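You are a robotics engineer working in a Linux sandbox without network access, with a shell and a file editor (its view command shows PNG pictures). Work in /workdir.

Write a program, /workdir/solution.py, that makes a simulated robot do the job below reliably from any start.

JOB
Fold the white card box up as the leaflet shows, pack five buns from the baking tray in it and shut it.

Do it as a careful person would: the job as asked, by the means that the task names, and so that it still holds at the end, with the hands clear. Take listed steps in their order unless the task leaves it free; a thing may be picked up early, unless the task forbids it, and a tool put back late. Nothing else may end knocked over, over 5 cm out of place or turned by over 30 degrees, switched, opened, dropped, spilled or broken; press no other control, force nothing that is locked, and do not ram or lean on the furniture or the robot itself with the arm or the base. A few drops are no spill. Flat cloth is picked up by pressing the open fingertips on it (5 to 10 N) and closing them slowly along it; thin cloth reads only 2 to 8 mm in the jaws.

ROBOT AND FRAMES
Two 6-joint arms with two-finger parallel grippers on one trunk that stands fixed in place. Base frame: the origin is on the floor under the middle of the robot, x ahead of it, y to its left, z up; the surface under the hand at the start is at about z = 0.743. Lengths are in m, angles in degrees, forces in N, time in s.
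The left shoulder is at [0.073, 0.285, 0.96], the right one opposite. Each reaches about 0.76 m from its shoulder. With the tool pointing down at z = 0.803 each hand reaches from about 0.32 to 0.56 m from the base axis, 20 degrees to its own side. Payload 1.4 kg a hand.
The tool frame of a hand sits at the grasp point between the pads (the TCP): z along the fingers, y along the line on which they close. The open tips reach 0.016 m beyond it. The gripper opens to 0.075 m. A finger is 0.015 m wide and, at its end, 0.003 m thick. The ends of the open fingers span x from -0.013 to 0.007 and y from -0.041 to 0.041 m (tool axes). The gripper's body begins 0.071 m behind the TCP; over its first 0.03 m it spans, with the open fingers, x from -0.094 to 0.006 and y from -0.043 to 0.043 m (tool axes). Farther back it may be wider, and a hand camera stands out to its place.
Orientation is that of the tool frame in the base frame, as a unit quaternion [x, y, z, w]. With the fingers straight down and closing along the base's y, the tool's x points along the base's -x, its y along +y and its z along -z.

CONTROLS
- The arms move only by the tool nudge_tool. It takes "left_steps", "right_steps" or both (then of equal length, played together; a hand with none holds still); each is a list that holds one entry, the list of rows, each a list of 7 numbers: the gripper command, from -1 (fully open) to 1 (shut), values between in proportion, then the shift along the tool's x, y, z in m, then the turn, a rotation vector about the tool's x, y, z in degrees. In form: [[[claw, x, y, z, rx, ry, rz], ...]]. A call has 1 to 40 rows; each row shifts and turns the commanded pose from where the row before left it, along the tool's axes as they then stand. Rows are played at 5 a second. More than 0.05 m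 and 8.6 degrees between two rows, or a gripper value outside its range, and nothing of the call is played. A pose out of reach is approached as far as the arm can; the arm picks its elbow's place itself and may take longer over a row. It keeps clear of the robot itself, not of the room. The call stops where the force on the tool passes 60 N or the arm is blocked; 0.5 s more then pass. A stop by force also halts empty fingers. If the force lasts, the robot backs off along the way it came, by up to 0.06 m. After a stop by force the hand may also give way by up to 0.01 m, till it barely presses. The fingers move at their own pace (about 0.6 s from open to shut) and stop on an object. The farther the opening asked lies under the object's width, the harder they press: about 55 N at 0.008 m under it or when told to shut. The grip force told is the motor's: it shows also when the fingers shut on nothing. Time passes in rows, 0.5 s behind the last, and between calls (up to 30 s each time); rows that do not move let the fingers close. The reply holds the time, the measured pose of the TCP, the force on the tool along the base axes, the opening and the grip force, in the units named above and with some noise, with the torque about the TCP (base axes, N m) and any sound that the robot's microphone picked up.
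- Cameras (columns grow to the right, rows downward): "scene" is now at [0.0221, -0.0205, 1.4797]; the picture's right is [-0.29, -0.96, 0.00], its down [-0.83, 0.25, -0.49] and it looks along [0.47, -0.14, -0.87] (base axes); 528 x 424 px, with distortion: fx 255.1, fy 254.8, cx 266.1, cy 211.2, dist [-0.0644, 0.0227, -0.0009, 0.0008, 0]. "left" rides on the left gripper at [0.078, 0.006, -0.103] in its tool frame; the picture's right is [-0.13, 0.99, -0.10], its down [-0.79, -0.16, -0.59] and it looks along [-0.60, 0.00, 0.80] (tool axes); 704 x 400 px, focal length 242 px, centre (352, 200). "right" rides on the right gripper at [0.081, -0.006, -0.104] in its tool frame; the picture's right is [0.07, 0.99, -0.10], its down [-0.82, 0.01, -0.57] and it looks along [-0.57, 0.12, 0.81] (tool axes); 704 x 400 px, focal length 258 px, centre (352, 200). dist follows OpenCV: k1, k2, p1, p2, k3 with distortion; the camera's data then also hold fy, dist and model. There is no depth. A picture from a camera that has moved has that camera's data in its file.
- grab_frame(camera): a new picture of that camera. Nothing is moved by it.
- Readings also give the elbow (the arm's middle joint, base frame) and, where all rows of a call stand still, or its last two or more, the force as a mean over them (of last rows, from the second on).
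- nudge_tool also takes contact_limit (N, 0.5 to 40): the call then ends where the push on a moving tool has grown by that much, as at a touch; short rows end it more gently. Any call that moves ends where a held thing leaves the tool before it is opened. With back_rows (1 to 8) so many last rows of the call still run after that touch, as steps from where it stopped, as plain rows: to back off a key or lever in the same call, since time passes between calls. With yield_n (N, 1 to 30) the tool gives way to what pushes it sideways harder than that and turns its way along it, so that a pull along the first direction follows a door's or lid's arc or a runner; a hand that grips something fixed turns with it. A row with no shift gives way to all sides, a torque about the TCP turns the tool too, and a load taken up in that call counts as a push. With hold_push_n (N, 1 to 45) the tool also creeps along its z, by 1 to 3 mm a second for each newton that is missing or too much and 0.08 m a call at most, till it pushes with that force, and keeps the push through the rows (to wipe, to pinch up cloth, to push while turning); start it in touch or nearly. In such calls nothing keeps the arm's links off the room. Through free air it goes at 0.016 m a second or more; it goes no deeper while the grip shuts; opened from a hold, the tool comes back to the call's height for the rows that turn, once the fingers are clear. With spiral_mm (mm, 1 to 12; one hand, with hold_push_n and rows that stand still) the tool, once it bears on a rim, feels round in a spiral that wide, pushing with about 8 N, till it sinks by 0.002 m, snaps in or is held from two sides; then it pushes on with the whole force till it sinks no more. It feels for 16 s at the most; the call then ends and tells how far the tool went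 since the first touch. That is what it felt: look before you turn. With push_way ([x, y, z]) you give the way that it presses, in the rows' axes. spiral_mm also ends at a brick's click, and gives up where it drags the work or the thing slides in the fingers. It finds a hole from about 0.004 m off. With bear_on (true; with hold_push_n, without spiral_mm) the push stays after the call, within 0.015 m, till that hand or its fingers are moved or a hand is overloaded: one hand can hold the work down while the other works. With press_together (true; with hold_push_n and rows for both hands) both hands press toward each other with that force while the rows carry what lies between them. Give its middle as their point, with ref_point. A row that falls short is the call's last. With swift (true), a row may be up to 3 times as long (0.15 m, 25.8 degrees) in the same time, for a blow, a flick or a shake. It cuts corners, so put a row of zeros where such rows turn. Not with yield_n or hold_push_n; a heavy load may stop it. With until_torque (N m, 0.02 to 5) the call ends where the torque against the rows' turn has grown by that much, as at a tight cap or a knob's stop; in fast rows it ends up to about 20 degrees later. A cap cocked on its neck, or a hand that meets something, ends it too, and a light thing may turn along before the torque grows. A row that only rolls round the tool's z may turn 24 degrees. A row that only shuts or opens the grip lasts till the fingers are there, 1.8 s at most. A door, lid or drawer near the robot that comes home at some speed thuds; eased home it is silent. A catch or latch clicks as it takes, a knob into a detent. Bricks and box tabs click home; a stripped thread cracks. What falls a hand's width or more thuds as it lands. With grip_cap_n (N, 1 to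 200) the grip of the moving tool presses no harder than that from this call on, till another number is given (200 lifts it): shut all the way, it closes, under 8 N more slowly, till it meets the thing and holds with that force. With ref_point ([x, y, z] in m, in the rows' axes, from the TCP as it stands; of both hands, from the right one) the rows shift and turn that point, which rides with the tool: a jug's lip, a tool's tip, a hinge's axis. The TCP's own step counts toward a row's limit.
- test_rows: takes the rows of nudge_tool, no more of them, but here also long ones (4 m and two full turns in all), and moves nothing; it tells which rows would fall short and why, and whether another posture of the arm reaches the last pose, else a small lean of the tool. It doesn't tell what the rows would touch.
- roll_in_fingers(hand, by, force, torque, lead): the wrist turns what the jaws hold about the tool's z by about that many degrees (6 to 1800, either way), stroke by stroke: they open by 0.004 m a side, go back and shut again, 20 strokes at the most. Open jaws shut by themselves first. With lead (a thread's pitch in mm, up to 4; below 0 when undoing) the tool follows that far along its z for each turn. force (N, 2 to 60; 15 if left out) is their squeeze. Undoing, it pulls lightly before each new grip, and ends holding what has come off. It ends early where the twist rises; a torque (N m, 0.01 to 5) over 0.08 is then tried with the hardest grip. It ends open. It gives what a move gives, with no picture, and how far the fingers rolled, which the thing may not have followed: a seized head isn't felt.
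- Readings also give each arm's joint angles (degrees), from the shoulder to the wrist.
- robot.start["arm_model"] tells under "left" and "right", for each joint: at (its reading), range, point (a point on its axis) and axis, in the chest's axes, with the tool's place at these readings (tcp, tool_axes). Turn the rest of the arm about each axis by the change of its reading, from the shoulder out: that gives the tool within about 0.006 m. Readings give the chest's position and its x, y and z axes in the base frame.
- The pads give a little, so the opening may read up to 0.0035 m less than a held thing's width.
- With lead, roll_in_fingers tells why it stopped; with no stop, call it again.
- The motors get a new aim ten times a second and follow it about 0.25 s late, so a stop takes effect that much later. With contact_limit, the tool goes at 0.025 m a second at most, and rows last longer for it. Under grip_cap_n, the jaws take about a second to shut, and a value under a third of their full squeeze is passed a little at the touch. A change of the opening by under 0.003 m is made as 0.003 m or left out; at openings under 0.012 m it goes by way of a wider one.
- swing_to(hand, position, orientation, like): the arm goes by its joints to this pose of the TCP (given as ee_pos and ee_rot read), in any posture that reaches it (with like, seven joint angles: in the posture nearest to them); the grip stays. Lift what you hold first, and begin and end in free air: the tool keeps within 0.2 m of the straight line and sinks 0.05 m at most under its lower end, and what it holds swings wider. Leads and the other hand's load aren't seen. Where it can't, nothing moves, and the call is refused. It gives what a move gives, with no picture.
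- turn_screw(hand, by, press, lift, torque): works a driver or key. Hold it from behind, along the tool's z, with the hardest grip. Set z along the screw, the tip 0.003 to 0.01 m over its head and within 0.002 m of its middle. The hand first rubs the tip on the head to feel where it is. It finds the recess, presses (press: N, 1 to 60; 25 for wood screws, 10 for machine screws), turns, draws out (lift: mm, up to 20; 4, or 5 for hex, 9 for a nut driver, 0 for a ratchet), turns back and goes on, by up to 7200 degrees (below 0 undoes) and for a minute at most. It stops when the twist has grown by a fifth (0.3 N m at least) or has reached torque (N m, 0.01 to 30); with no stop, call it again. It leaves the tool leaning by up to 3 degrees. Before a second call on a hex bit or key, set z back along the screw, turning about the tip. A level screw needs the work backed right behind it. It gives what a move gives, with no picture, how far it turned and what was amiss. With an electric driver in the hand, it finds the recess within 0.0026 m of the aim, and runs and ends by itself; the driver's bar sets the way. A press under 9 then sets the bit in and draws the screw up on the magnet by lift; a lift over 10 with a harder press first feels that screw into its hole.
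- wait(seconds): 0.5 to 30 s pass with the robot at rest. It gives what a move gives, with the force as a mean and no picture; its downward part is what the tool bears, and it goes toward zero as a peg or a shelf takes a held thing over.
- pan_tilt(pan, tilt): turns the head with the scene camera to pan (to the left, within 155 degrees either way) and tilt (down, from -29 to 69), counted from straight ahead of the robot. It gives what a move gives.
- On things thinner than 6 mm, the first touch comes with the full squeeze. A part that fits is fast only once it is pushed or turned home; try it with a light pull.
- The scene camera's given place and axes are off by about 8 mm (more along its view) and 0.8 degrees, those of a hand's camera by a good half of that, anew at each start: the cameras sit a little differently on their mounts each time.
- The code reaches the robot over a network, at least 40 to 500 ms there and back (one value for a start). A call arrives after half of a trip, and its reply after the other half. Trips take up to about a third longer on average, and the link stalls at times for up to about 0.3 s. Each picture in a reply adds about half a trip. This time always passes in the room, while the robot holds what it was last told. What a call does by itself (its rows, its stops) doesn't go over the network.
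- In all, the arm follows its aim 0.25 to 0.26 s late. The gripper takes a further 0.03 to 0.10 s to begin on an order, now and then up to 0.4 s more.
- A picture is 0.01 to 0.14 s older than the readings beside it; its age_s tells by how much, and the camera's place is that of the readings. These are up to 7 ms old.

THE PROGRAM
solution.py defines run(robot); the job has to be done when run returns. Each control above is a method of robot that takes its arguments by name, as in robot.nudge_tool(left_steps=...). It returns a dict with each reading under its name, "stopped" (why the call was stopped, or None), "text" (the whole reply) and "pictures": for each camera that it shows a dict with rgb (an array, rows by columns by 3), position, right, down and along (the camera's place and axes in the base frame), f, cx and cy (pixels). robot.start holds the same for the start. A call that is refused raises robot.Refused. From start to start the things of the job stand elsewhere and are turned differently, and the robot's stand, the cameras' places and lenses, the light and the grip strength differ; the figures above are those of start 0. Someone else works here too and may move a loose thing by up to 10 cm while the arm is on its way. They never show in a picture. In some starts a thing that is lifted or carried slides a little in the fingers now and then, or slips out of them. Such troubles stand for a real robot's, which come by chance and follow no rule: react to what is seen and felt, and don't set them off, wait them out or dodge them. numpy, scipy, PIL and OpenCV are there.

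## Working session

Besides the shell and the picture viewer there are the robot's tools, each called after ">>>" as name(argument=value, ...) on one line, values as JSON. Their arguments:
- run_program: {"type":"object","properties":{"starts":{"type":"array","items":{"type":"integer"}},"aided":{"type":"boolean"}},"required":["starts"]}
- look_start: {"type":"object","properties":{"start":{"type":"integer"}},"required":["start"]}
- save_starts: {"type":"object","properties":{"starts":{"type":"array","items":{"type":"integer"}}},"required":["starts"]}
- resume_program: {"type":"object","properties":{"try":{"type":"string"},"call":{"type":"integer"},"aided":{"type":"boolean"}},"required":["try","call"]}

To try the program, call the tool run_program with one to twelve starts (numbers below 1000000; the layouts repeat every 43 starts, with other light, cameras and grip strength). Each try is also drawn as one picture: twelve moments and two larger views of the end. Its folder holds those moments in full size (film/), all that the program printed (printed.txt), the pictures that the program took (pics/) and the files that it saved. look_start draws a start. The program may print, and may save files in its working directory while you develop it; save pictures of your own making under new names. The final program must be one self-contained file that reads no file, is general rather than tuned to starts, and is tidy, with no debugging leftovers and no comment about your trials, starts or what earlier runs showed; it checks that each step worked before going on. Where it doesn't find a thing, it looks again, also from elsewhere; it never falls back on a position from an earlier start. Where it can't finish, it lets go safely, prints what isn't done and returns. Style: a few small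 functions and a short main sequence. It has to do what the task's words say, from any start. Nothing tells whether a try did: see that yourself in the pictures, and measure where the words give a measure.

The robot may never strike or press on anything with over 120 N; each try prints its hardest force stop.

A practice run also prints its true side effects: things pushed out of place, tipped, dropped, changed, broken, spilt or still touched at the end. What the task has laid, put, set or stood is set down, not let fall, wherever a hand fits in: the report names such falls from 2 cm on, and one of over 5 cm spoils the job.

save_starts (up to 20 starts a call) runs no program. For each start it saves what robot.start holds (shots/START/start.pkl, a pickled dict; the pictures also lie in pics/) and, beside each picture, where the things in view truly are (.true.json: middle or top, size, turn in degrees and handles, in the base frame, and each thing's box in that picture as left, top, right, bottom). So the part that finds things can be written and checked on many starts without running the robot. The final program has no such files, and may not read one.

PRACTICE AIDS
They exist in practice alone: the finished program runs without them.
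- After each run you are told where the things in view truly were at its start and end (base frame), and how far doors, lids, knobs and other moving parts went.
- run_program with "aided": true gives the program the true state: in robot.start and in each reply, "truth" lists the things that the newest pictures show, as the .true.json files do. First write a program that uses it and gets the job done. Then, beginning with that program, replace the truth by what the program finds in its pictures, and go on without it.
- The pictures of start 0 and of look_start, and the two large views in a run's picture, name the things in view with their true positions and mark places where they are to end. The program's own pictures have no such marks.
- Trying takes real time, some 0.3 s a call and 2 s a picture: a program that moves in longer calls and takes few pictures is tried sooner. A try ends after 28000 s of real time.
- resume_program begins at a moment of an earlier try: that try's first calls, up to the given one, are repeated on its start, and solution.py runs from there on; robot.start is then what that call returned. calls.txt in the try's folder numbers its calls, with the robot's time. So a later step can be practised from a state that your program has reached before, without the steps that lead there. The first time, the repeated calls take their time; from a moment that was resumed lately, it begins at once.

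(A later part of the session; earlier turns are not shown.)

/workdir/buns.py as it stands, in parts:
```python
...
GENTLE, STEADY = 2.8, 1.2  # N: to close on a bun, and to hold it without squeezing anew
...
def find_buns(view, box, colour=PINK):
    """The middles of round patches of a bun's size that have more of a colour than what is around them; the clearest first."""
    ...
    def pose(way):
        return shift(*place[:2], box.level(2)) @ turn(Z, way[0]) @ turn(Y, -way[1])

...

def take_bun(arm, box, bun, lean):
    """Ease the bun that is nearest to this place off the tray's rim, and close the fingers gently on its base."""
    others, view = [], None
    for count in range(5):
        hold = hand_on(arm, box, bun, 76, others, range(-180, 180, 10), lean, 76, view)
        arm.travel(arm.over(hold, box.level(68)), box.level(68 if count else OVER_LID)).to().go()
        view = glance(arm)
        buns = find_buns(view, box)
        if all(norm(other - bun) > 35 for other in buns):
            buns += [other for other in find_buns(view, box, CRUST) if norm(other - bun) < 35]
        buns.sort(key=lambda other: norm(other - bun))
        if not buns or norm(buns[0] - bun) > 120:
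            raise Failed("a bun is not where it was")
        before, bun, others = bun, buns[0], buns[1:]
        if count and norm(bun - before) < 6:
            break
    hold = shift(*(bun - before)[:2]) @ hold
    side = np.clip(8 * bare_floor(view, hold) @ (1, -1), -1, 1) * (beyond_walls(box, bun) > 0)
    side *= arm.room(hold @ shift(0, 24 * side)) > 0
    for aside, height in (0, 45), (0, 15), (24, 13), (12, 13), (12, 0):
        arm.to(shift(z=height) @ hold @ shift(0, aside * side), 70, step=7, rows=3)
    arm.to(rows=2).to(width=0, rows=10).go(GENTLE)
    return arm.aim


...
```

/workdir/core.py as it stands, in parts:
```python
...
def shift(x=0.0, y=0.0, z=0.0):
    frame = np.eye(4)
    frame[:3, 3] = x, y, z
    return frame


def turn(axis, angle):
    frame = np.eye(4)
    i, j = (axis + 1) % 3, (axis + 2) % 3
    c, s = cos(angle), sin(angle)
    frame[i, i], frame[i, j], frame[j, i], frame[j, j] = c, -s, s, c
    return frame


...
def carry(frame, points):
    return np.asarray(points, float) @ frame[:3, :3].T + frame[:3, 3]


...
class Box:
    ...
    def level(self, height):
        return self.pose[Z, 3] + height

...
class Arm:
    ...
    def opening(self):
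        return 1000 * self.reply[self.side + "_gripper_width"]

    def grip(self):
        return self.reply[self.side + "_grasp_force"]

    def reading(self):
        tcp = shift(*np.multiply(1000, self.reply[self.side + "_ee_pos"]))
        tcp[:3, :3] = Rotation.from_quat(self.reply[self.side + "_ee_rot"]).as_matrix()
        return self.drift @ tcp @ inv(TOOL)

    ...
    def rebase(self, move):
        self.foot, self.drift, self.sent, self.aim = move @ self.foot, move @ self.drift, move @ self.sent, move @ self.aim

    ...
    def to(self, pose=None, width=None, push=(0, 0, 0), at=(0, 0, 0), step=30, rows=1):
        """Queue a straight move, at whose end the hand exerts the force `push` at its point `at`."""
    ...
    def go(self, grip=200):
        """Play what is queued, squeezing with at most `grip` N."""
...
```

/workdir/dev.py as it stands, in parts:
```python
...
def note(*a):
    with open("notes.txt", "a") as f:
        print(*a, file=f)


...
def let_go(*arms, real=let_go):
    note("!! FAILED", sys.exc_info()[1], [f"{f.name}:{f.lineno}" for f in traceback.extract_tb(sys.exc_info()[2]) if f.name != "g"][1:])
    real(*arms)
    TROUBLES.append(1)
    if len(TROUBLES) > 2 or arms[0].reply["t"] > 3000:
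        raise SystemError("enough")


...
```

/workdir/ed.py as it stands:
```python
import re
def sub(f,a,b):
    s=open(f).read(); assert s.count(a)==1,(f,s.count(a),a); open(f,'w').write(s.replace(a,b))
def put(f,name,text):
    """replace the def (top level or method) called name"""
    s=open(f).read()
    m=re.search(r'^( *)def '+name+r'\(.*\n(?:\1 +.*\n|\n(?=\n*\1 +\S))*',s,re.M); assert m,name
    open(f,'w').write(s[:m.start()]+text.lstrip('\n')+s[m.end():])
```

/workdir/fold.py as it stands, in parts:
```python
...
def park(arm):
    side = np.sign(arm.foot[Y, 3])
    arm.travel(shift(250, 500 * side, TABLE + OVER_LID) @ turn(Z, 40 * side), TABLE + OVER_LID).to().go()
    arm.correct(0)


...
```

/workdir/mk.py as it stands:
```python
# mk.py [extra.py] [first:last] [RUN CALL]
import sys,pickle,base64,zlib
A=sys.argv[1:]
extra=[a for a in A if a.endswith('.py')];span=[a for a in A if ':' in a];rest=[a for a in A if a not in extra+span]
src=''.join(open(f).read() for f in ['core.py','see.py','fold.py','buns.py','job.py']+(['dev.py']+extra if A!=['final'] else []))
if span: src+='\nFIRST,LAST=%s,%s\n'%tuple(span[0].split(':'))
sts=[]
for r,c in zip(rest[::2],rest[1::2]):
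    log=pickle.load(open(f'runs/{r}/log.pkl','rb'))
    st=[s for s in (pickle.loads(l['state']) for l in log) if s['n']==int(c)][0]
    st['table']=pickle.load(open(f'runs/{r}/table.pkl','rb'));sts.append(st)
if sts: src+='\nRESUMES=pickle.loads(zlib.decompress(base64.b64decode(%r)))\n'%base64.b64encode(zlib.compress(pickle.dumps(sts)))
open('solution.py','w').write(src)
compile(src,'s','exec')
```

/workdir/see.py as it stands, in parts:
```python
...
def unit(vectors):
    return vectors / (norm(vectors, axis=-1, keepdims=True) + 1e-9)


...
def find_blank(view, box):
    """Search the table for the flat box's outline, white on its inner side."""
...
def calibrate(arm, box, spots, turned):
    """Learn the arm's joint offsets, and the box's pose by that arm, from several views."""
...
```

```bash
cd /workdir && python3 - <<'E'
from ed import *
sub('buns.py','''    arm.to(rows=2).to(width=0, rows=10).go(GENTLE)
    return arm.aim
''','''    close_gently(arm.to(rows=2))
    return arm.aim
''')
sub('buns.py','''def take_bun(arm, box, bun, lean):''','''def close_gently(arm):
    """Close by short stages, so that the fingers can't go far on if they stop late."""
    arm.to(width=50, rows=6)
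    for width in np.arange(50, 33, -3.5):
        arm.to(width=width, rows=4).go(GENTLE)
        if arm.grip() > 1.9 or arm.opening() > width + 2:
            break
    arm.width = 0


def take_bun(arm, box, bun, lean):''')
E
cat > x14.py <<'E'

def main(L, R, box, table):
    view = table.view()
    find_blank(view, box)
    seen = box.pose
    spots = [shift(0, -170, 90) @ turn(Z, 80) @ turn(Y, -15), shift(-60, -130, 120) @ turn(X, 15) @ turn(Z, 20), shift(30, -160, 120) @ turn(X, 20) @ turn(Z, 140)]
    calibrate(R, box, spots, 3)
    move = shift(*(R.reading() - R.pose())[:3, 3])
    R.rebase(move)
    box.pose = move @ box.pose
    table.drift = box.pose @ inv(seen) @ table.drift
    park(R)
    buns = sorted(find_buns(table.view(), box), key=lambda bun: norm(bun - R.foot[:3, 3]))
    say = lambda: f"{R.opening():.1f}/{R.grip():.1f}"
    note("@@size", [t["size"] for t in R.robot.start["truth"] if t["name"] == "bun"][:1])
    for b, bun in enumerate(buns):
        lost = True
        for k in range(18):
            try:
                if k % 9 == 0 or lost:
                    if R.aim[Z, 3] < box.level(50):
                        R.to(shift(z=40) @ R.aim)
                    hold = take_bun(R, box, bun, 20)
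                    bun = carry(hold, (10, 0, 0)); bun[2] = box.level(15)
                    note("@@first", b, k, say())
                    R.to(width=66, rows=4).go(GENTLE)
                lost = False
                n = len(R.robot.log)
                close_gently(R)
                stages = [f"{1000 * l['right_gripper_width']:.1f}/{l['right_grasp_force']:.1f}" for l in R.robot.log[n:] if l["call"] == "nudge_tool"]
                out = [2.8, say()]
                try:
                    R.to(shift(z=10) @ hold, step=4).to(rows=2).go(STEADY)
                    out.append(say())
                    up = shift(z=35) @ hold
                    R.to(up, step=9).to(shift(*-50 * unit((hold - R.foot)[:2, 3])) @ up, step=48).to(up, step=48).to(rows=8).to(hold, step=7).to().go(STEADY)
                    out.append(say())
                except Failed as e:
                    out.append(f"LOST {say()} {R.reply['stopped']}"[:40])
                    lost = True
                lost |= R.opening() < 33
                note("@@", b, k, *out)
                note("@@stages", b, k, *stages)
                R.to(width=66 + k % 5, rows=4).go(GENTLE)
            except Failed as e:
                note("@@err", b, k, e)
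                R.to(width=70, rows=3).go()
                lost = True
                if "lost its hold" not in str(e):
                    break
    let_go(L, R)
E
python3 mk.py x14.py
```

```text
(no output)
```

>>> run_program(starts=[107,108,110,111,125,46,49,53,63,71,78,99], aided=true)

```text
start 107: the program ran to its end; ended at 1714 s after 1227 calls; force stops 0; side effects: concha broken; concha broken; concha broken; bun tray was pushed out of place; picture: runs/110_start107/film.png
truly, at the start (base frame, m): white card box middle [0.466, 0.193, 0.738], turned -29.0 degrees; bun middle [0.412, -0.186, 0.754], turned 86.0 degrees; white card box inside top [0.467, 0.194, 0.74], turned -29.0 degrees; bun middle [0.538, -0.176, 0.754], turned -110.0 degrees; bun middle [0.388, -0.113, 0.754], turned 22.0 degrees; bun middle [0.468, -0.237, 0.754], turned -164.0 degrees; bun middle [0.343, -0.171, 0.754], turned 130.0 degrees; white card box left front ear middle [0.305, 0.143, 0.738], turned to -0.0 degrees (shut 90.0, open 0.0); white card box wall top middle [0.393, 0.063, 0.738], turned to -0.0 degrees (shut 90.0, open 0.0); white card box front wall middle [0.407, 0.087, 0.738], turned to -0.0 degrees (shut 90.0, open 0.0); white card box inner wall middle [0.379, 0.039, 0.738], turned to 0.0 degrees (shut 90.0, open 0.0); white card box left side middle [0.365, 0.25, 0.738], turned to 0.0 degrees (shut 90.0, open 0.0); white card box right front ear middle [0.507, 0.029, 0.738], turned to -0.0 degrees (shut 90.0, open 0.0); baking tray middle [0.43, -0.175, 0.742], turned -124.0 degrees; white card box right side middle [0.568, 0.135, 0.738], turned to 0.0 degrees (shut 90.0, open 0.0); white card box left back ear middle [0.425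, 0.355, 0.738], turned to 0.0 degrees (shut 90.0, open 0.0)
truly, at the end (base frame, m): white card box middle [0.466, 0.193, 0.738], turned -29.0 degrees; bun middle [0.409, -0.232, 0.754], turned 139.0 degrees; white card box inside top [0.467, 0.194, 0.74], turned -29.0 degrees; bun middle [0.467, -0.256, 0.754], turned 92.0 degrees; bun middle [0.456, -0.179, 0.754], turned 41.0 degrees; bun middle [0.569, -0.222, 0.754], turned -106.0 degrees; bun middle [0.528, -0.289, 0.754], turned -159.0 degrees; white card box left back ear middle [0.425, 0.355, 0.738], turned to 0.0 degrees (shut 90.0, open 0.0); white card box left lid wing middle [0.492, 0.454, 0.738], turned to 0.0 degrees (shut 90.0, open 0.0); white card box left side middle [0.365, 0.25, 0.738], turned to 0.0 degrees (shut 90.0, open 0.0); white card box back wall middle [0.526, 0.298, 0.738], turned to -0.0 degrees (shut 90.0, open 0.0); white card box lid middle [0.583, 0.399, 0.738], turned to 0.0 degrees (shut 90.0, open 0.0); baking tray middle [0.488, -0.235, 0.742], turned -119.0 degrees; white card box left front ear middle [0.305, 0.143, 0.738], turned to -0.0 degrees (shut 90.0, open 0.0)
truly, parts that move: white card box left front ear turns from 90 (shut) to 0 (open) degrees: -0 at the start, -0 to -0 on the way, -0 at the end; white card box wall top turns from 90 (shut) to 0 (open) degrees: -0 at the start, -0 to -0 on the way, -0 at the end; white card box front wall turns from 90 (shut) to 0 (open) degrees: -0 at the start, -0 to -0 on the way, -0 at the end; white card box inner wall turns from 90 (shut) to 0 (open) degrees: 0 at the start, 0 to 0 on the way, 0 at the end; white card box left side turns from 90 (shut) to 0 (open) degrees: 0 at the start, 0 to 0 on the way, 0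 at the end; white card box right front ear turns from 90 (shut) to 0 (open) degrees: -0 at the start, -0 to -0 on the way, -0 at the end; white card box right side turns from 90 (shut) to 0 (open) degrees: 0 at the start, 0 to 0 on the way, 0 at the end; white card box left back ear turns from 90 (shut) to 0 (open) degrees: 0 at the start, 0 to 0 on the way, 0 at the end

start 108: the program ran to its end; ended at 2937 s after 1728 calls; force stops 0; side effects: concha broken; concha broken; concha broken; concha broken; picture: runs/110_start108/film.png
truly, at the start (base frame, m): white card box middle [0.502, 0.28, 0.732], turned 21.0 degrees; bun middle [0.472, -0.116, 0.748], turned 157.0 degrees; white card box inside top [0.501, 0.281, 0.734], turned 21.0 degrees; bun middle [0.389, -0.035, 0.748], turned -96.0 degrees; bun middle [0.536, -0.122, 0.748], turned -82.0 degrees; bun middle [0.506, -0.18, 0.748], turned -122.0 degrees; bun middle [0.365, -0.123, 0.748], turned 129.0 degrees; white card box left side middle [0.393, 0.239, 0.732], turned to 0.0 degrees (shut 90.0, open 0.0); white card box left front ear middle [0.436, 0.124, 0.732], turned to -0.0 degrees (shut 90.0, open 0.0); white card box left back ear middle [0.35, 0.352, 0.732], turned to 0.0 degrees (shut 90.0, open 0.0); white card box front wall middle [0.545, 0.166, 0.732], turned to -0.0 degrees (shut 90.0, open 0.0); white card box wall top middle [0.554, 0.14, 0.732], turned to -0.0 degrees (shut 90.0, open 0.0); white card box inner wall middle [0.564, 0.115, 0.732], turned to 0.0 degrees (shut 90.0, open 0.0); white card box back wall middle [0.459, 0.393, 0.732], turned to -0.0 degrees (shut 90.0, open 0.0); white card box left lid wing middle [0.317, 0.467, 0.732],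 turned to 0.0 degrees (shut 90.0, open 0.0); baking tray middle [0.458, -0.12, 0.735], turned -115.0 degrees
truly, at the end (base frame, m): white card box middle [0.502, 0.28, 0.732], turned 21.0 degrees; bun middle [0.404, -0.16, 0.748], turned 125.0 degrees; white card box inside top [0.501, 0.281, 0.734], turned 21.0 degrees; bun middle [0.474, -0.138, 0.748], turned -82.0 degrees; bun middle [0.499, -0.214, 0.748], turned 162.0 degrees; bun middle [0.556, -0.148, 0.748], turned -88.0 degrees; bun middle [0.547, -0.22, 0.748], turned -123.0 degrees; white card box left lid wing middle [0.317, 0.467, 0.732], turned to 0.0 degrees (shut 90.0, open 0.0); white card box lid middle [0.417, 0.502, 0.732], turned to 0.0 degrees (shut 90.0, open 0.0); white card box lid flap middle [0.378, 0.606, 0.732], turned to 0.0 degrees (shut 90.0, open 0.0); white card box left back ear middle [0.35, 0.352, 0.732], turned to 0.0 degrees (shut 90.0, open 0.0); white card box back wall middle [0.459, 0.393, 0.732], turned to -0.0 degrees (shut 90.0, open 0.0); white card box right lid wing middle [0.516, 0.542, 0.732], turned to 0.0 degrees (shut 90.0, open 0.0); white card box left side middle [0.393, 0.239, 0.732], turned to 0.0 degrees (shut 90.0, open 0.0); white card box right back ear middle [0.567, 0.434, 0.732], turned to 0.0 degrees (shut 90.0, open 0.0)
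truly, parts that move: white card box left side turns from 90 (shut) to 0 (open) degrees: 0 at the start, 0 to 0 on the way, 0 at the end; white card box left front ear turns from 90 (shut) to 0 (open) degrees: -0 at the start, -0 to -0 on the way, -0 at the end; white card box left back ear turns from 90 (shut) to 0 (open) degrees: 0 at the start, 0 to 0 on the way, 0 at the end; white card box front wall turns from 90 (shut) to 0 (open) degrees: -0 at the start, -0 to -0 on the way, -0 at the end; white card box wall top turns from 90 (shut) to 0 (open) degrees: -0 at the start, -0 to -0 on the way, -0 at the end; white card box inner wall turns from 90 (shut) to 0 (open) degrees: 0 at the start, 0 to 0 on the way, 0 at the end; white card box back wall turns from 90 (shut) to 0 (open) degrees: -0 at the start, -0 to -0 on the way, -0 at the end; white card box left lid wing turns from 90 (shut) to 0 (open) degrees: 0 at the start, 0 to 0 on the way, 0 at the end

start 110: the program ran to its end; ended at 2251 s after 1801 calls; force stops 0; side effects: concha broken; concha broken; concha broken; concha broken; bun tray was pushed out of place; picture: runs/110_start110/film.png
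truly, at the start (base frame, m): white card box middle [0.464, 0.272, 0.737], turned 21.0 degrees; bun middle [0.553, -0.184, 0.753], turned -172.0 degrees; white card box inside top [0.463, 0.274, 0.739], turned 21.0 degrees; bun middle [0.358, -0.111, 0.753], turned -154.0 degrees; bun middle [0.354, -0.21, 0.753], turned 40.0 degrees; bun middle [0.533, -0.096, 0.753], turned 47.0 degrees; bun middle [0.417, -0.148, 0.753], turned -112.0 degrees; white card box left front ear middle [0.398, 0.117, 0.737], turned to -0.0 degrees (shut 90.0, open 0.0); white card box left side middle [0.355, 0.231, 0.737], turned to 0.0 degrees (shut 90.0, open 0.0); baking tray middle [0.443, -0.153, 0.741], turned 93.0 degrees; white card box front wall middle [0.506, 0.159, 0.737], turned to -0.0 degrees (shut 90.0, open 0.0); white card box wall top middle [0.516, 0.133, 0.737], turned to -0.0 degrees (shut 90.0, open 0.0); white card box left back ear middle [0.312, 0.344, 0.737], turned to 0.0 degrees (shut 90.0, open 0.0); white card box inner wall middle [0.526, 0.107, 0.737], turned to 0.0 degrees (shut 90.0, open 0.0); white card box back wall middle [0.421, 0.386, 0.737], turned to -0.0 degrees (shut 90.0, open 0.0); white card box right front ear middle [0.615, 0.199, 0.737], turned to -0.0 degrees (shut 90.0, open 0.0)
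truly, at the end (base frame, m): white card box middle [0.464, 0.272, 0.737], turned 21.0 degrees; bun middle [0.532, -0.285, 0.753], turned 43.0 degrees; white card box inside top [0.463, 0.274, 0.739], turned 21.0 degrees; bun middle [0.485, -0.273, 0.753], turned -140.0 degrees; bun middle [0.573, -0.237, 0.753], turned -106.0 degrees; bun middle [0.643, -0.203, 0.753], turned 83.0 degrees; bun middle [0.683, -0.23, 0.753], turned -156.0 degrees; white card box left lid wing middle [0.279, 0.46, 0.737], turned to 0.0 degrees (shut 90.0, open 0.0); white card box lid middle [0.38, 0.494, 0.737], turned to -0.0 degrees (shut 90.0, open 0.0); white card box lid flap middle [0.34, 0.599, 0.737], turned to 0.0 degrees (shut 90.0, open 0.0); white card box left back ear middle [0.312, 0.344, 0.737], turned to 0.0 degrees (shut 90.0, open 0.0); white card box back wall middle [0.421, 0.386, 0.737], turned to -0.0 degrees (shut 90.0, open 0.0); white card box right lid wing middle [0.478, 0.535, 0.737], turned to 0.0 degrees (shut 90.0, open 0.0); white card box left side middle [0.355, 0.231, 0.737], turned to 0.0 degrees (shut 90.0, open 0.0); white card box right back ear middle [0.529, 0.426, 0.737], turned to 0.0 degrees (shut 90.0, open 0.0)
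truly, parts that move: white card box left front ear turns from 90 (shut) to 0 (open) degrees: -0 at the start, -0 to -0 on the way, -0 at the end; white card box left side turns from 90 (shut) to 0 (open) degrees: 0 at the start, 0 to 0 on the way, 0 at the end; white card box front wall turns from 90 (shut) to 0 (open) degrees: -0 at the start, -0 to -0 on the way, -0 at the end; white card box wall top turns from 90 (shut) to 0 (open) degrees: -0 at the start, -0 to -0 on the way, -0 at the end; white card box left back ear turns from 90 (shut) to 0 (open) degrees: 0 at the start, 0 to 0 on the way, 0 at the end; white card box inner wall turns from 90 (shut) to 0 (open) degrees: 0 at the start, 0 to 0 on the way, 0 at the end; white card box back wall turns from 90 (shut) to 0 (open) degrees: -0 at the start, -0 to -0 on the way, -0 at the end; white card box right front ear turns from 90 (shut) to 0 (open) degrees: -0 at the start, -0 to -0 on the way, -0 at the end

start 111: the program ran to its end; ended at 1791 s after 1175 calls; force stops 0; side effects: concha broken; concha broken; bun tray was pushed out of place; picture: runs/110_start111/film.png
truly, at the start (base frame, m): white card box middle [0.469, 0.213, 0.737], turned 12.0 degrees; bun middle [0.488, -0.196, 0.753], turned -39.0 degrees; white card box inside top [0.468, 0.215, 0.739], turned 12.0 degrees; bun middle [0.561, -0.219, 0.753], turned -153.0 degrees; bun middle [0.4, -0.174, 0.753], turned 78.0 degrees; bun middle [0.569, -0.148, 0.753], turned -75.0 degrees; bun middle [0.433, -0.1, 0.753], turned -41.0 degrees; white card box left side middle [0.355, 0.189, 0.737], turned to 0.0 degrees (shut 90.0, open 0.0); white card box left front ear middle [0.381, 0.069, 0.737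], turned to -0.0 degrees (shut 90.0, open 0.0); white card box left back ear middle [0.33, 0.307, 0.737], turned to 0.0 degrees (shut 90.0, open 0.0); white card box front wall middle [0.494, 0.094, 0.737], turned to -0.0 degrees (shut 90.0, open 0.0); baking tray middle [0.496, -0.169, 0.741], turned -106.0 degrees; white card box wall top middle [0.5, 0.067, 0.737], turned to -0.0 degrees (shut 90.0, open 0.0); white card box back wall middle [0.443, 0.332, 0.737], turned to -0.0 degrees (shut 90.0, open 0.0); white card box inner wall middle [0.506, 0.04, 0.737], turned to 0.0 degrees (shut 90.0, open 0.0); white card box right side middle [0.582, 0.237, 0.737], turned to 0.0 degrees (shut 90.0, open 0.0)
truly, at the end (base frame, m): white card box middle [0.469, 0.213, 0.737], turned 12.0 degrees; bun middle [0.41, -0.326, 0.753], turned 96.0 degrees; white card box inside top [0.468, 0.215, 0.739], turned 12.0 degrees; bun middle [0.405, -0.244, 0.753], turned -8.0 degrees; bun middle [0.515, -0.258, 0.753], turned -63.0 degrees; bun middle [0.456, -0.309, 0.753], turned -25.0 degrees; bun middle [0.529, -0.322, 0.753], turned -141.0 degrees; white card box left lid wing middle [0.314, 0.426, 0.737], turned to 0.0 degrees (shut 90.0, open 0.0); white card box lid middle [0.419, 0.445, 0.737], turned to 0.0 degrees (shut 90.0, open 0.0); white card box left back ear middle [0.33, 0.307, 0.737], turned to 0.0 degrees (shut 90.0, open 0.0); white card box back wall middle [0.443, 0.332, 0.737], turned to -0.0 degrees (shut 90.0, open 0.0); white card box right lid wing middle [0.522, 0.471, 0.737], turned to 0.0 degrees (shut 90.0, open 0.0); white card box left side middle [0.355, 0.189, 0.737], turned to 0.0 degrees (shut 90.0, open 0.0); baking tray middle [0.493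, -0.265, 0.741], turned -90.0 degrees; white card box right back ear middle [0.557, 0.355, 0.737], turned to 0.0 degrees (shut 90.0, open 0.0)
truly, parts that move: white card box left side turns from 90 (shut) to 0 (open) degrees: 0 at the start, 0 to 0 on the way, 0 at the end; white card box left front ear turns from 90 (shut) to 0 (open) degrees: -0 at the start, -0 to -0 on the way, -0 at the end; white card box left back ear turns from 90 (shut) to 0 (open) degrees: 0 at the start, 0 to 0 on the way, 0 at the end; white card box front wall turns from 90 (shut) to 0 (open) degrees: -0 at the start, -0 to -0 on the way, -0 at the end; white card box wall top turns from 90 (shut) to 0 (open) degrees: -0 at the start, -0 to -0 on the way, -0 at the end; white card box back wall turns from 90 (shut) to 0 (open) degrees: -0 at the start, -0 to -0 on the way, -0 at the end; white card box inner wall turns from 90 (shut) to 0 (open) degrees: 0 at the start, 0 to 0 on the way, 0 at the end; white card box right side turns from 90 (shut) to 0 (open) degrees: 0 at the start, 0 to 0 on the way, 0 at the end

start 125: the program ran to its end; ended at 2138 s after 1289 calls; force stops 0; side effects: concha broken; concha broken; bun tray was pushed out of place; picture: runs/110_start125/film.png
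truly, at the start (base frame, m): white card box middle [0.383, 0.194, 0.735], turned 2.0 degrees; bun middle [0.378, -0.14, 0.751], turned -46.0 degrees; white card box inside top [0.383, 0.195, 0.736], turned 2.0 degrees; bun middle [0.468, -0.082, 0.751], turned 117.0 degrees; bun middle [0.307, -0.12, 0.751], turned 58.0 degrees; bun middle [0.325, -0.193, 0.751], turned 177.0 degrees; bun middle [0.489, -0.185, 0.751], turned 130.0 degrees; white card box left front ear middle [0.27, 0.068, 0.735], turned to -0.0 degrees (shut 90.0, open 0.0); white card box front wall middle [0.386, 0.073, 0.735], turned to -0.0 degrees (shut 90.0, open 0.0); white card box wall top middle [0.387, 0.045, 0.735], turned to -0.0 degrees (shut 90.0, open 0.0); white card box left side middle [0.266, 0.191, 0.735], turned to 0.0 degrees (shut 90.0, open 0.0); white card box inner wall middle [0.387, 0.017, 0.735], turned to 0.0 degrees (shut 90.0, open 0.0); baking tray middle [0.397, -0.142, 0.738], turned -84.0 degrees; white card box right front ear middle [0.502, 0.074, 0.735], turned to -0.0 degrees (shut 90.0, open 0.0); white card box right side middle [0.499, 0.197, 0.735], turned to 0.0 degrees (shut 90.0, open 0.0); white card box left back ear middle [0.263, 0.311, 0.735], turned to 0.0 degrees (shut 90.0, open 0.0)
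truly, at the end (base frame, m): white card box middle [0.382, 0.247, 0.735], turned 7.0 degrees; bun middle [0.492, -0.059, 0.751], turned 168.0 degrees; white card box inside top [0.381, 0.249, 0.736], turned 7.0 degrees; bun middle [0.37, -0.07, 0.751], turned 57.0 degrees; bun middle [0.441, -0.041, 0.751], turned -27.0 degrees; bun middle [0.557, -0.06, 0.751], turned 121.0 degrees; bun middle [0.531, 0.014, 0.751], turned 118.0 degrees; white card box left lid wing middle [0.248, 0.474, 0.735], turned to 0.0 degrees (shut 90.0, open 0.0); white card box lid middle [0.354, 0.483, 0.735], turned to 0.0 degrees (shut 90.0, open 0.0); white card box lid flap middle [0.341, 0.593, 0.735], turned to 0.0 degrees (shut 90.0, open 0.0); white card box left back ear middle [0.253, 0.354, 0.735], turned to 0.0 degrees (shut 90.0, open 0.0); white card box back wall middle [0.368, 0.367, 0.735], turned to -0.0 degrees (shut 90.0, open 0.0); white card box right lid wing middle [0.459, 0.498, 0.735], turned to 0.0 degrees (shut 90.0, open 0.0); white card box right back ear middle [0.483, 0.38, 0.735], turned to 0.0 degrees (shut 90.0, open 0.0); white card box left side middle [0.266, 0.234, 0.735], turned to 0.0 degrees (shut 90.0, open 0.0); white card box right side middle [0.497, 0.26, 0.735], turned to 0.0 degrees (shut 90.0, open 0.0)
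truly, parts that move: white card box left front ear turns from 90 (shut) to 0 (open) degrees: -0 at the start, -0 to -0 on the way, 0 at the end; white card box front wall turns from 90 (shut) to 0 (open) degrees: -0 at the start, -0 to -0 on the way, 0 at the end; white card box wall top turns from 90 (shut) to 0 (open) degrees: -0 at the start, -0 to -0 on the way, -0 at the end; white card box left side turns from 90 (shut) to 0 (open) degrees: 0 at the start, 0 to 0 on the way, 0 at the end; white card box inner wall turns from 90 (shut) to 0 (open) degrees: 0 at the start, 0 to 0 on the way, -0 at the end; white card box right front ear turns from 90 (shut) to 0 (open) degrees: -0 at the start, -0 to -0 on the way, 0 at the end; white card box right side turns from 90 (shut) to 0 (open) degrees: 0 at the start, 0 to 0 on the way, 0 at the end; white card box left back ear turns from 90 (shut) to 0 (open) degrees: 0 at the start, 0 to 0 on the way, 0 at the end

start 46: the program ran to its end; ended at 1956 s after 1089 calls; force stops 0; side effects: concha broken; concha broken; bun tray was pushed out of place; picture: runs/110_start46/film.png
truly, at the start (base frame, m): white card box middle [0.416, 0.175, 0.737], turned -8.0 degrees; bun middle [0.55, -0.149, 0.752], turned -165.0 degrees; white card box inside top [0.416, 0.177, 0.739], turned -8.0 degrees; bun middle [0.525, -0.237, 0.752], turned -57.0 degrees; bun middle [0.385, -0.113, 0.752], turned 35.0 degrees; bun middle [0.375, -0.187, 0.752], turned -66.0 degrees; bun middle [0.455, -0.175, 0.752], turned -95.0 degrees; baking tray middle [0.468, -0.169, 0.741], turned 68.0 degrees; white card box left front ear middle [0.284, 0.071, 0.737], turned to -0.0 degrees (shut 90.0, open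 0.0); white card box inner wall middle [0.391, 0.001, 0.737], turned to 0.0 degrees (shut 90.0, open 0.0); white card box wall top middle [0.395, 0.028, 0.737], turned to -0.0 degrees (shut 90.0, open 0.0); white card box front wall middle [0.399, 0.055, 0.737], turned to -0.0 degrees (shut 90.0, open 0.0); white card box left side middle [0.301, 0.192, 0.737], turned to 0.0 degrees (shut 90.0, open 0.0); white card box right front ear middle [0.514, 0.038, 0.737], turned to -0.0 degrees (shut 90.0, open 0.0); white card box left back ear middle [0.318, 0.311, 0.737], turned to 0.0 degrees (shut 90.0, open 0.0); white card box right side middle [0.531, 0.159, 0.737], turned to 0.0 degrees (shut 90.0, open 0.0)
truly, at the end (base frame, m): white card box middle [0.416, 0.175, 0.737], turned -8.0 degrees; bun middle [0.45, -0.292, 0.752], turned -66.0 degrees; white card box inside top [0.416, 0.177, 0.739], turned -8.0 degrees; bun middle [0.526, -0.237, 0.752], turned -5.0 degrees; bun middle [0.543, -0.295, 0.752], turned -105.0 degrees; bun middle [0.613, -0.254, 0.752], turned -150.0 degrees; bun middle [0.594, -0.318, 0.752], turned -61.0 degrees; white card box left lid wing middle [0.345, 0.429, 0.737], turned to 0.0 degrees (shut 90.0, open 0.0); white card box left back ear middle [0.318, 0.311, 0.737], turned to 0.0 degrees (shut 90.0, open 0.0); white card box lid flap middle [0.465, 0.521, 0.737], turned to 0.0 degrees (shut 90.0, open 0.0); white card box lid middle [0.45, 0.41, 0.737], turned to 0.0 degrees (shut 90.0, open 0.0); white card box back wall middle [0.433, 0.296, 0.737], turned to -0.0 degrees (shut 90.0, open 0.0); white card box left side middle [0.301, 0.192, 0.737], turned to 0.0 degrees (shut 90.0, open 0.0); white card box right lid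 wing middle [0.555, 0.399, 0.737], turned to 0.0 degrees (shut 90.0, open 0.0); baking tray middle [0.524, -0.275, 0.741], turned 81.0 degrees
truly, parts that move: white card box left front ear turns from 90 (shut) to 0 (open) degrees: -0 at the start, -0 to -0 on the way, -0 at the end; white card box inner wall turns from 90 (shut) to 0 (open) degrees: 0 at the start, 0 to 0 on the way, 0 at the end; white card box wall top turns from 90 (shut) to 0 (open) degrees: -0 at the start, -0 to -0 on the way, -0 at the end; white card box front wall turns from 90 (shut) to 0 (open) degrees: -0 at the start, -0 to -0 on the way, -0 at the end; white card box left side turns from 90 (shut) to 0 (open) degrees: 0 at the start, 0 to 0 on the way, 0 at the end; white card box right front ear turns from 90 (shut) to 0 (open) degrees: -0 at the start, -0 to -0 on the way, -0 at the end; white card box left back ear turns from 90 (shut) to 0 (open) degrees: 0 at the start, 0 to 0 on the way, 0 at the end; white card box right side turns from 90 (shut) to 0 (open) degrees: 0 at the start, 0 to 0 on the way, 0 at the end

start 49: the program ran to its end; ended at 2310 s after 1646 calls; force stops 0; side effects: concha broken; concha broken; bun tray was pushed out of place; picture: runs/110_start49/film.png
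truly, at the start (base frame, m): white card box middle [0.484, 0.091, 0.738], turned 15.0 degrees; bun middle [0.4, -0.386, 0.753], turned -109.0 degrees; white card box inside top [0.484, 0.093, 0.739], turned 15.0 degrees; bun middle [0.476, -0.355, 0.753], turned 151.0 degrees; bun middle [0.412, -0.212, 0.753], turned -139.0 degrees; bun middle [0.408, -0.289, 0.753], turned 147.0 degrees; bun middle [0.337, -0.219, 0.753], turned 129.0 degrees; white card box left side middle [0.372, 0.061, 0.738], turned to 0.0 degrees (shut 90.0, open 0.0); white card box left front ear middle [0.404, -0.057, 0.738], turned to -0.0 degrees (shut 90.0, open 0.0); baking tray middle [0.413, -0.283, 0.741], turned -157.0 degrees; white card box left back ear middle [0.341, 0.177, 0.738], turned to 0.0 degrees (shut 90.0, open 0.0); white card box front wall middle [0.516, -0.026, 0.738], turned to -0.0 degrees (shut 90.0, open 0.0); white card box wall top middle [0.523, -0.053, 0.738], turned to -0.0 degrees (shut 90.0, open 0.0); white card box inner wall middle [0.531, -0.079, 0.738], turned to 0.0 degrees (shut 90.0, open 0.0); white card box back wall middle [0.452, 0.208, 0.738], turned to -0.0 degrees (shut 90.0, open 0.0); white card box left lid wing middle [0.319, 0.295, 0.738], turned to 0.0 degrees (shut 90.0, open 0.0)
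truly, at the end (base frame, m): white card box middle [0.522, 0.178, 0.738], turned 27.0 degrees; bun middle [0.45, -0.096, 0.753], turned 127.0 degrees; white card box inside top [0.521, 0.18, 0.739], turned 27.0 degrees; bun middle [0.493, -0.213, 0.753], turned -123.0 degrees; bun middle [0.502, -0.157, 0.753], turned 157.0 degrees; bun middle [0.571, -0.21, 0.753], turned 156.0 degrees; bun middle [0.502, -0.079, 0.753], turned -137.0 degrees; white card box lid flap middle [0.364, 0.49, 0.738], turned to 0.0 degrees (shut 90.0, open 0.0); white card box left lid wing middle [0.318, 0.345, 0.738], turned to 0.0 degrees (shut 90.0, open 0.0); white card box lid middle [0.415, 0.39, 0.738], turned to 0.0 degrees (shut 90.0, open 0.0); white card box right lid wing middle [0.508, 0.441, 0.738], turned to 0.0 degrees (shut 90.0, open 0.0); white card box left back ear middle [0.364, 0.234, 0.738], turned to 0.0 degrees (shut 90.0, open 0.0); white card box back wall middle [0.467, 0.287, 0.738], turned to 0.0 degrees (shut 90.0, open 0.0); white card box right back ear middle [0.571, 0.338, 0.738], turned to 0.0 degrees (shut 90.0, open 0.0)
truly, parts that move: white card box left side turns from 90 (shut) to 0 (open) degrees: 0 at the start, 0 to 0 on the way, 0 at the end; white card box left front ear turns from 90 (shut) to 0 (open) degrees: -0 at the start, -0 to -0 on the way, -0 at the end; white card box left back ear turns from 90 (shut) to 0 (open) degrees: 0 at the start, 0 to 0 on the way, 0 at the end; white card box front wall turns from 90 (shut) to 0 (open) degrees: -0 at the start, -0 to -0 on the way, -0 at the end; white card box wall top turns from 90 (shut) to 0 (open) degrees: -0 at the start, -0 to -0 on the way, 0 at the end; white card box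 inner wall turns from 90 (shut) to 0 (open) degrees: 0 at the start, 0 to 0 on the way, 0 at the end; white card box back wall turns from 90 (shut) to 0 (open) degrees: -0 at the start, -0 to -0 on the way, 0 at the end; white card box left lid wing turns from 90 (shut) to 0 (open) degrees: 0 at the start, 0 to 0 on the way, 0 at the end

start 53: the program ran to its end; ended at 1504 s after 1062 calls; force stops 0; side effects: bun tray was pushed out of place; picture: runs/110_start53/film.png
truly, at the start (base frame, m): white card box middle [0.42, 0.288, 0.738], turned -35.0 degrees; bun middle [0.377, -0.019, 0.754], turned -151.0 degrees; white card box inside top [0.421, 0.289, 0.74], turned -35.0 degrees; bun middle [0.362, -0.192, 0.754], turned 58.0 degrees; bun middle [0.397, -0.1, 0.754], turned -61.0 degrees; bun middle [0.439, -0.182, 0.754], turned -171.0 degrees; bun middle [0.456, -0.014, 0.754], turned -25.0 degrees; baking tray middle [0.405, -0.091, 0.742], turned 0.0 degrees; white card box inner wall middle [0.318, 0.144, 0.738], turned to 0.0 degrees (shut 90.0, open 0.0); white card box wall top middle [0.334, 0.166, 0.738], turned to -0.0 degrees (shut 90.0, open 0.0); white card box front wall middle [0.35, 0.189, 0.738], turned to -0.0 degrees (shut 90.0, open 0.0); white card box left front ear middle [0.255, 0.255, 0.738], turned to -0.0 degrees (shut 90.0, open 0.0); white card box right front ear middle [0.444, 0.121, 0.738], turned to -0.0 degrees (shut 90.0, open 0.0); white card box left side middle [0.325, 0.355, 0.738], turned to 0.0 degrees (shut 90.0, open 0.0); white card box right side middle [0.515, 0.221, 0.738], turned to 0.0 degrees (shut 90.0, open 0.0); white card box back wall middle [0.49, 0.387, 0.738],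 turned to -0.0 degrees (shut 90.0, open 0.0)
truly, at the end (base frame, m): white card box middle [0.42, 0.288, 0.738], turned -35.0 degrees; bun middle [0.372, -0.255, 0.754], turned 59.0 degrees; white card box inside top [0.421, 0.289, 0.74], turned -35.0 degrees; bun middle [0.449, -0.218, 0.754], turned -79.0 degrees; bun middle [0.462, -0.284, 0.754], turned -167.0 degrees; bun middle [0.441, -0.132, 0.754], turned -163.0 degrees; bun middle [0.503, -0.17, 0.754], turned -21.0 degrees; white card box left back ear middle [0.395, 0.453, 0.738], turned to 0.0 degrees (shut 90.0, open 0.0); white card box left side middle [0.325, 0.355, 0.738], turned to 0.0 degrees (shut 90.0, open 0.0); white card box left lid wing middle [0.472, 0.546, 0.738], turned to 0.0 degrees (shut 90.0, open 0.0); white card box left front ear middle [0.255, 0.255, 0.738], turned to -0.0 degrees (shut 90.0, open 0.0); white card box back wall middle [0.49, 0.387, 0.738], turned to -0.0 degrees (shut 90.0, open 0.0); white card box lid middle [0.557, 0.482, 0.738], turned to 0.0 degrees (shut 90.0, open 0.0); white card box front wall middle [0.35, 0.189, 0.738], turned to -0.0 degrees (shut 90.0, open 0.0); white card box wall top middle [0.334, 0.166, 0.738], turned to -0.0 degrees (shut 90.0, open 0.0); baking tray middle [0.438, -0.213, 0.742], turned -11.0 degrees
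truly, parts that move: white card box inner wall turns from 90 (shut) to 0 (open) degrees: 0 at the start, 0 to 0 on the way, 0 at the end; white card box wall top turns from 90 (shut) to 0 (open) degrees: -0 at the start, -0 to -0 on the way, -0 at the end; white card box front wall turns from 90 (shut) to 0 (open) degrees: -0 at the start, -0 to -0 on the way, -0 at the end; white card box left front ear turns from 90 (shut) to 0 (open) degrees: -0 at the start, -0 to -0 on the way, -0 at the end; white card box right front ear turns from 90 (shut) to 0 (open) degrees: -0 at the start, -0 to -0 on the way, -0 at the end; white card box left side turns from 90 (shut) to 0 (open) degrees: 0 at the start, 0 to 0 on the way, 0 at the end; white card box right side turns from 90 (shut) to 0 (open) degrees: 0 at the start, 0 to 0 on the way, 0 at the end; white card box back wall turns from 90 (shut) to 0 (open) degrees: -0 at the start, -0 to -0 on the way, -0 at the end

start 63: the program ran to its end; ended at 1895 s after 1434 calls; force stops 0; side effects: concha broken; concha broken; concha broken; picture: runs/110_start63/film.png
truly, at the start (base frame, m): white card box middle [0.273, 0.279, 0.732], turned 8.0 degrees; bun middle [0.485, 0.007, 0.747], turned -153.0 degrees; white card box inside top [0.273, 0.28, 0.733], turned 8.0 degrees; bun middle [0.45, -0.18, 0.747], turned 8.0 degrees; bun middle [0.41, -0.018, 0.747], turned 88.0 degrees; bun middle [0.376, -0.167, 0.747], turned -177.0 degrees; bun middle [0.401, -0.105, 0.747], turned -103.0 degrees; white card box front wall middle [0.29, 0.159, 0.732], turned to -0.0 degrees (shut 90.0, open 0.0); white card box right side middle [0.388, 0.295, 0.732], turned to 0.0 degrees (shut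 90.0, open 0.0); white card box wall top middle [0.294, 0.131, 0.732], turned to -0.0 degrees (shut 90.0, open 0.0); white card box right front ear middle [0.405, 0.174, 0.732], turned to -0.0 degrees (shut 90.0, open 0.0); white card box inner wall middle [0.298, 0.104, 0.732], turned to 0.0 degrees (shut 90.0, open 0.0); white card box left front ear middle [0.175, 0.141, 0.732], turned to -0.0 degrees (shut 90.0, open 0.0); white card box back wall middle [0.255, 0.399, 0.732], turned to -0.0 degrees (shut 90.0, open 0.0); white card box right back ear middle [0.37, 0.415, 0.732], turned to 0.0 degrees (shut 90.0, open 0.0); white card box lid middle [0.239, 0.513, 0.732], turned to 0.0 degrees (shut 90.0, open 0.0)
truly, at the end (base frame, m): white card box middle [0.273, 0.279, 0.732], turned 8.0 degrees; bun middle [0.448, -0.119, 0.747], turned -100.0 degrees; bun middle [0.453, -0.179, 0.747], turned 13.0 degrees; bun middle [0.437, -0.039, 0.747], turned 81.0 degrees; bun middle [0.498, -0.054, 0.747], turned -161.0 degrees; bun middle [0.398, -0.17, 0.747], turned -176.0 degrees; white card box lid middle [0.239, 0.513, 0.732], turned to 0.0 degrees (shut 90.0, open 0.0); white card box right lid wing middle [0.344, 0.532, 0.732], turned to 0.0 degrees (shut 90.0, open 0.0); white card box back wall middle [0.255, 0.399, 0.732], turned to -0.0 degrees (shut 90.0, open 0.0); white card box right back ear middle [0.37, 0.415, 0.732], turned to 0.0 degrees (shut 90.0, open 0.0); white card box right side middle [0.388, 0.295, 0.732], turned to 0.0 degrees (shut 90.0, open 0.0); white card box front wall middle [0.29, 0.159, 0.732], turned to -0.0 degrees (shut 90.0, open 0.0)
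truly, parts that move: white card box front wall turns from 90 (shut) to 0 (open) degrees: -0 at the start, -0 to -0 on the way, -0 at the end; white card box right side turns from 90 (shut) to 0 (open) degrees: 0 at the start, 0 to 0 on the way, 0 at the end; white card box wall top turns from 90 (shut) to 0 (open) degrees: -0 at the start, -0 to -0 on the way, -0 at the end; white card box right front ear turns from 90 (shut) to 0 (open) degrees: -0 at the start, -0 to -0 on the way, -0 at the end; white card box inner wall turns from 90 (shut) to 0 (open) degrees: 0 at the start, 0 to 0 on the way, 0 at the end; white card box left front ear turns from 90 (shut) to 0 (open) degrees: -0 at the start, -0 to -0 on the way, -0 at the end; white card box back wall turns from 90 (shut) to 0 (open) degrees: -0 at the start, -0 to -0 on the way, -0 at the end; white card box right back ear turns from 90 (shut) to 0 (open) degrees: 0 at the start, 0 to 0 on the way, 0 at the end

start 71: the program ran to its end; ended at 1299 s after 902 calls; force stops 0; side effects: concha broken; bun tray was pushed out of place; picture: runs/110_start71/film.png
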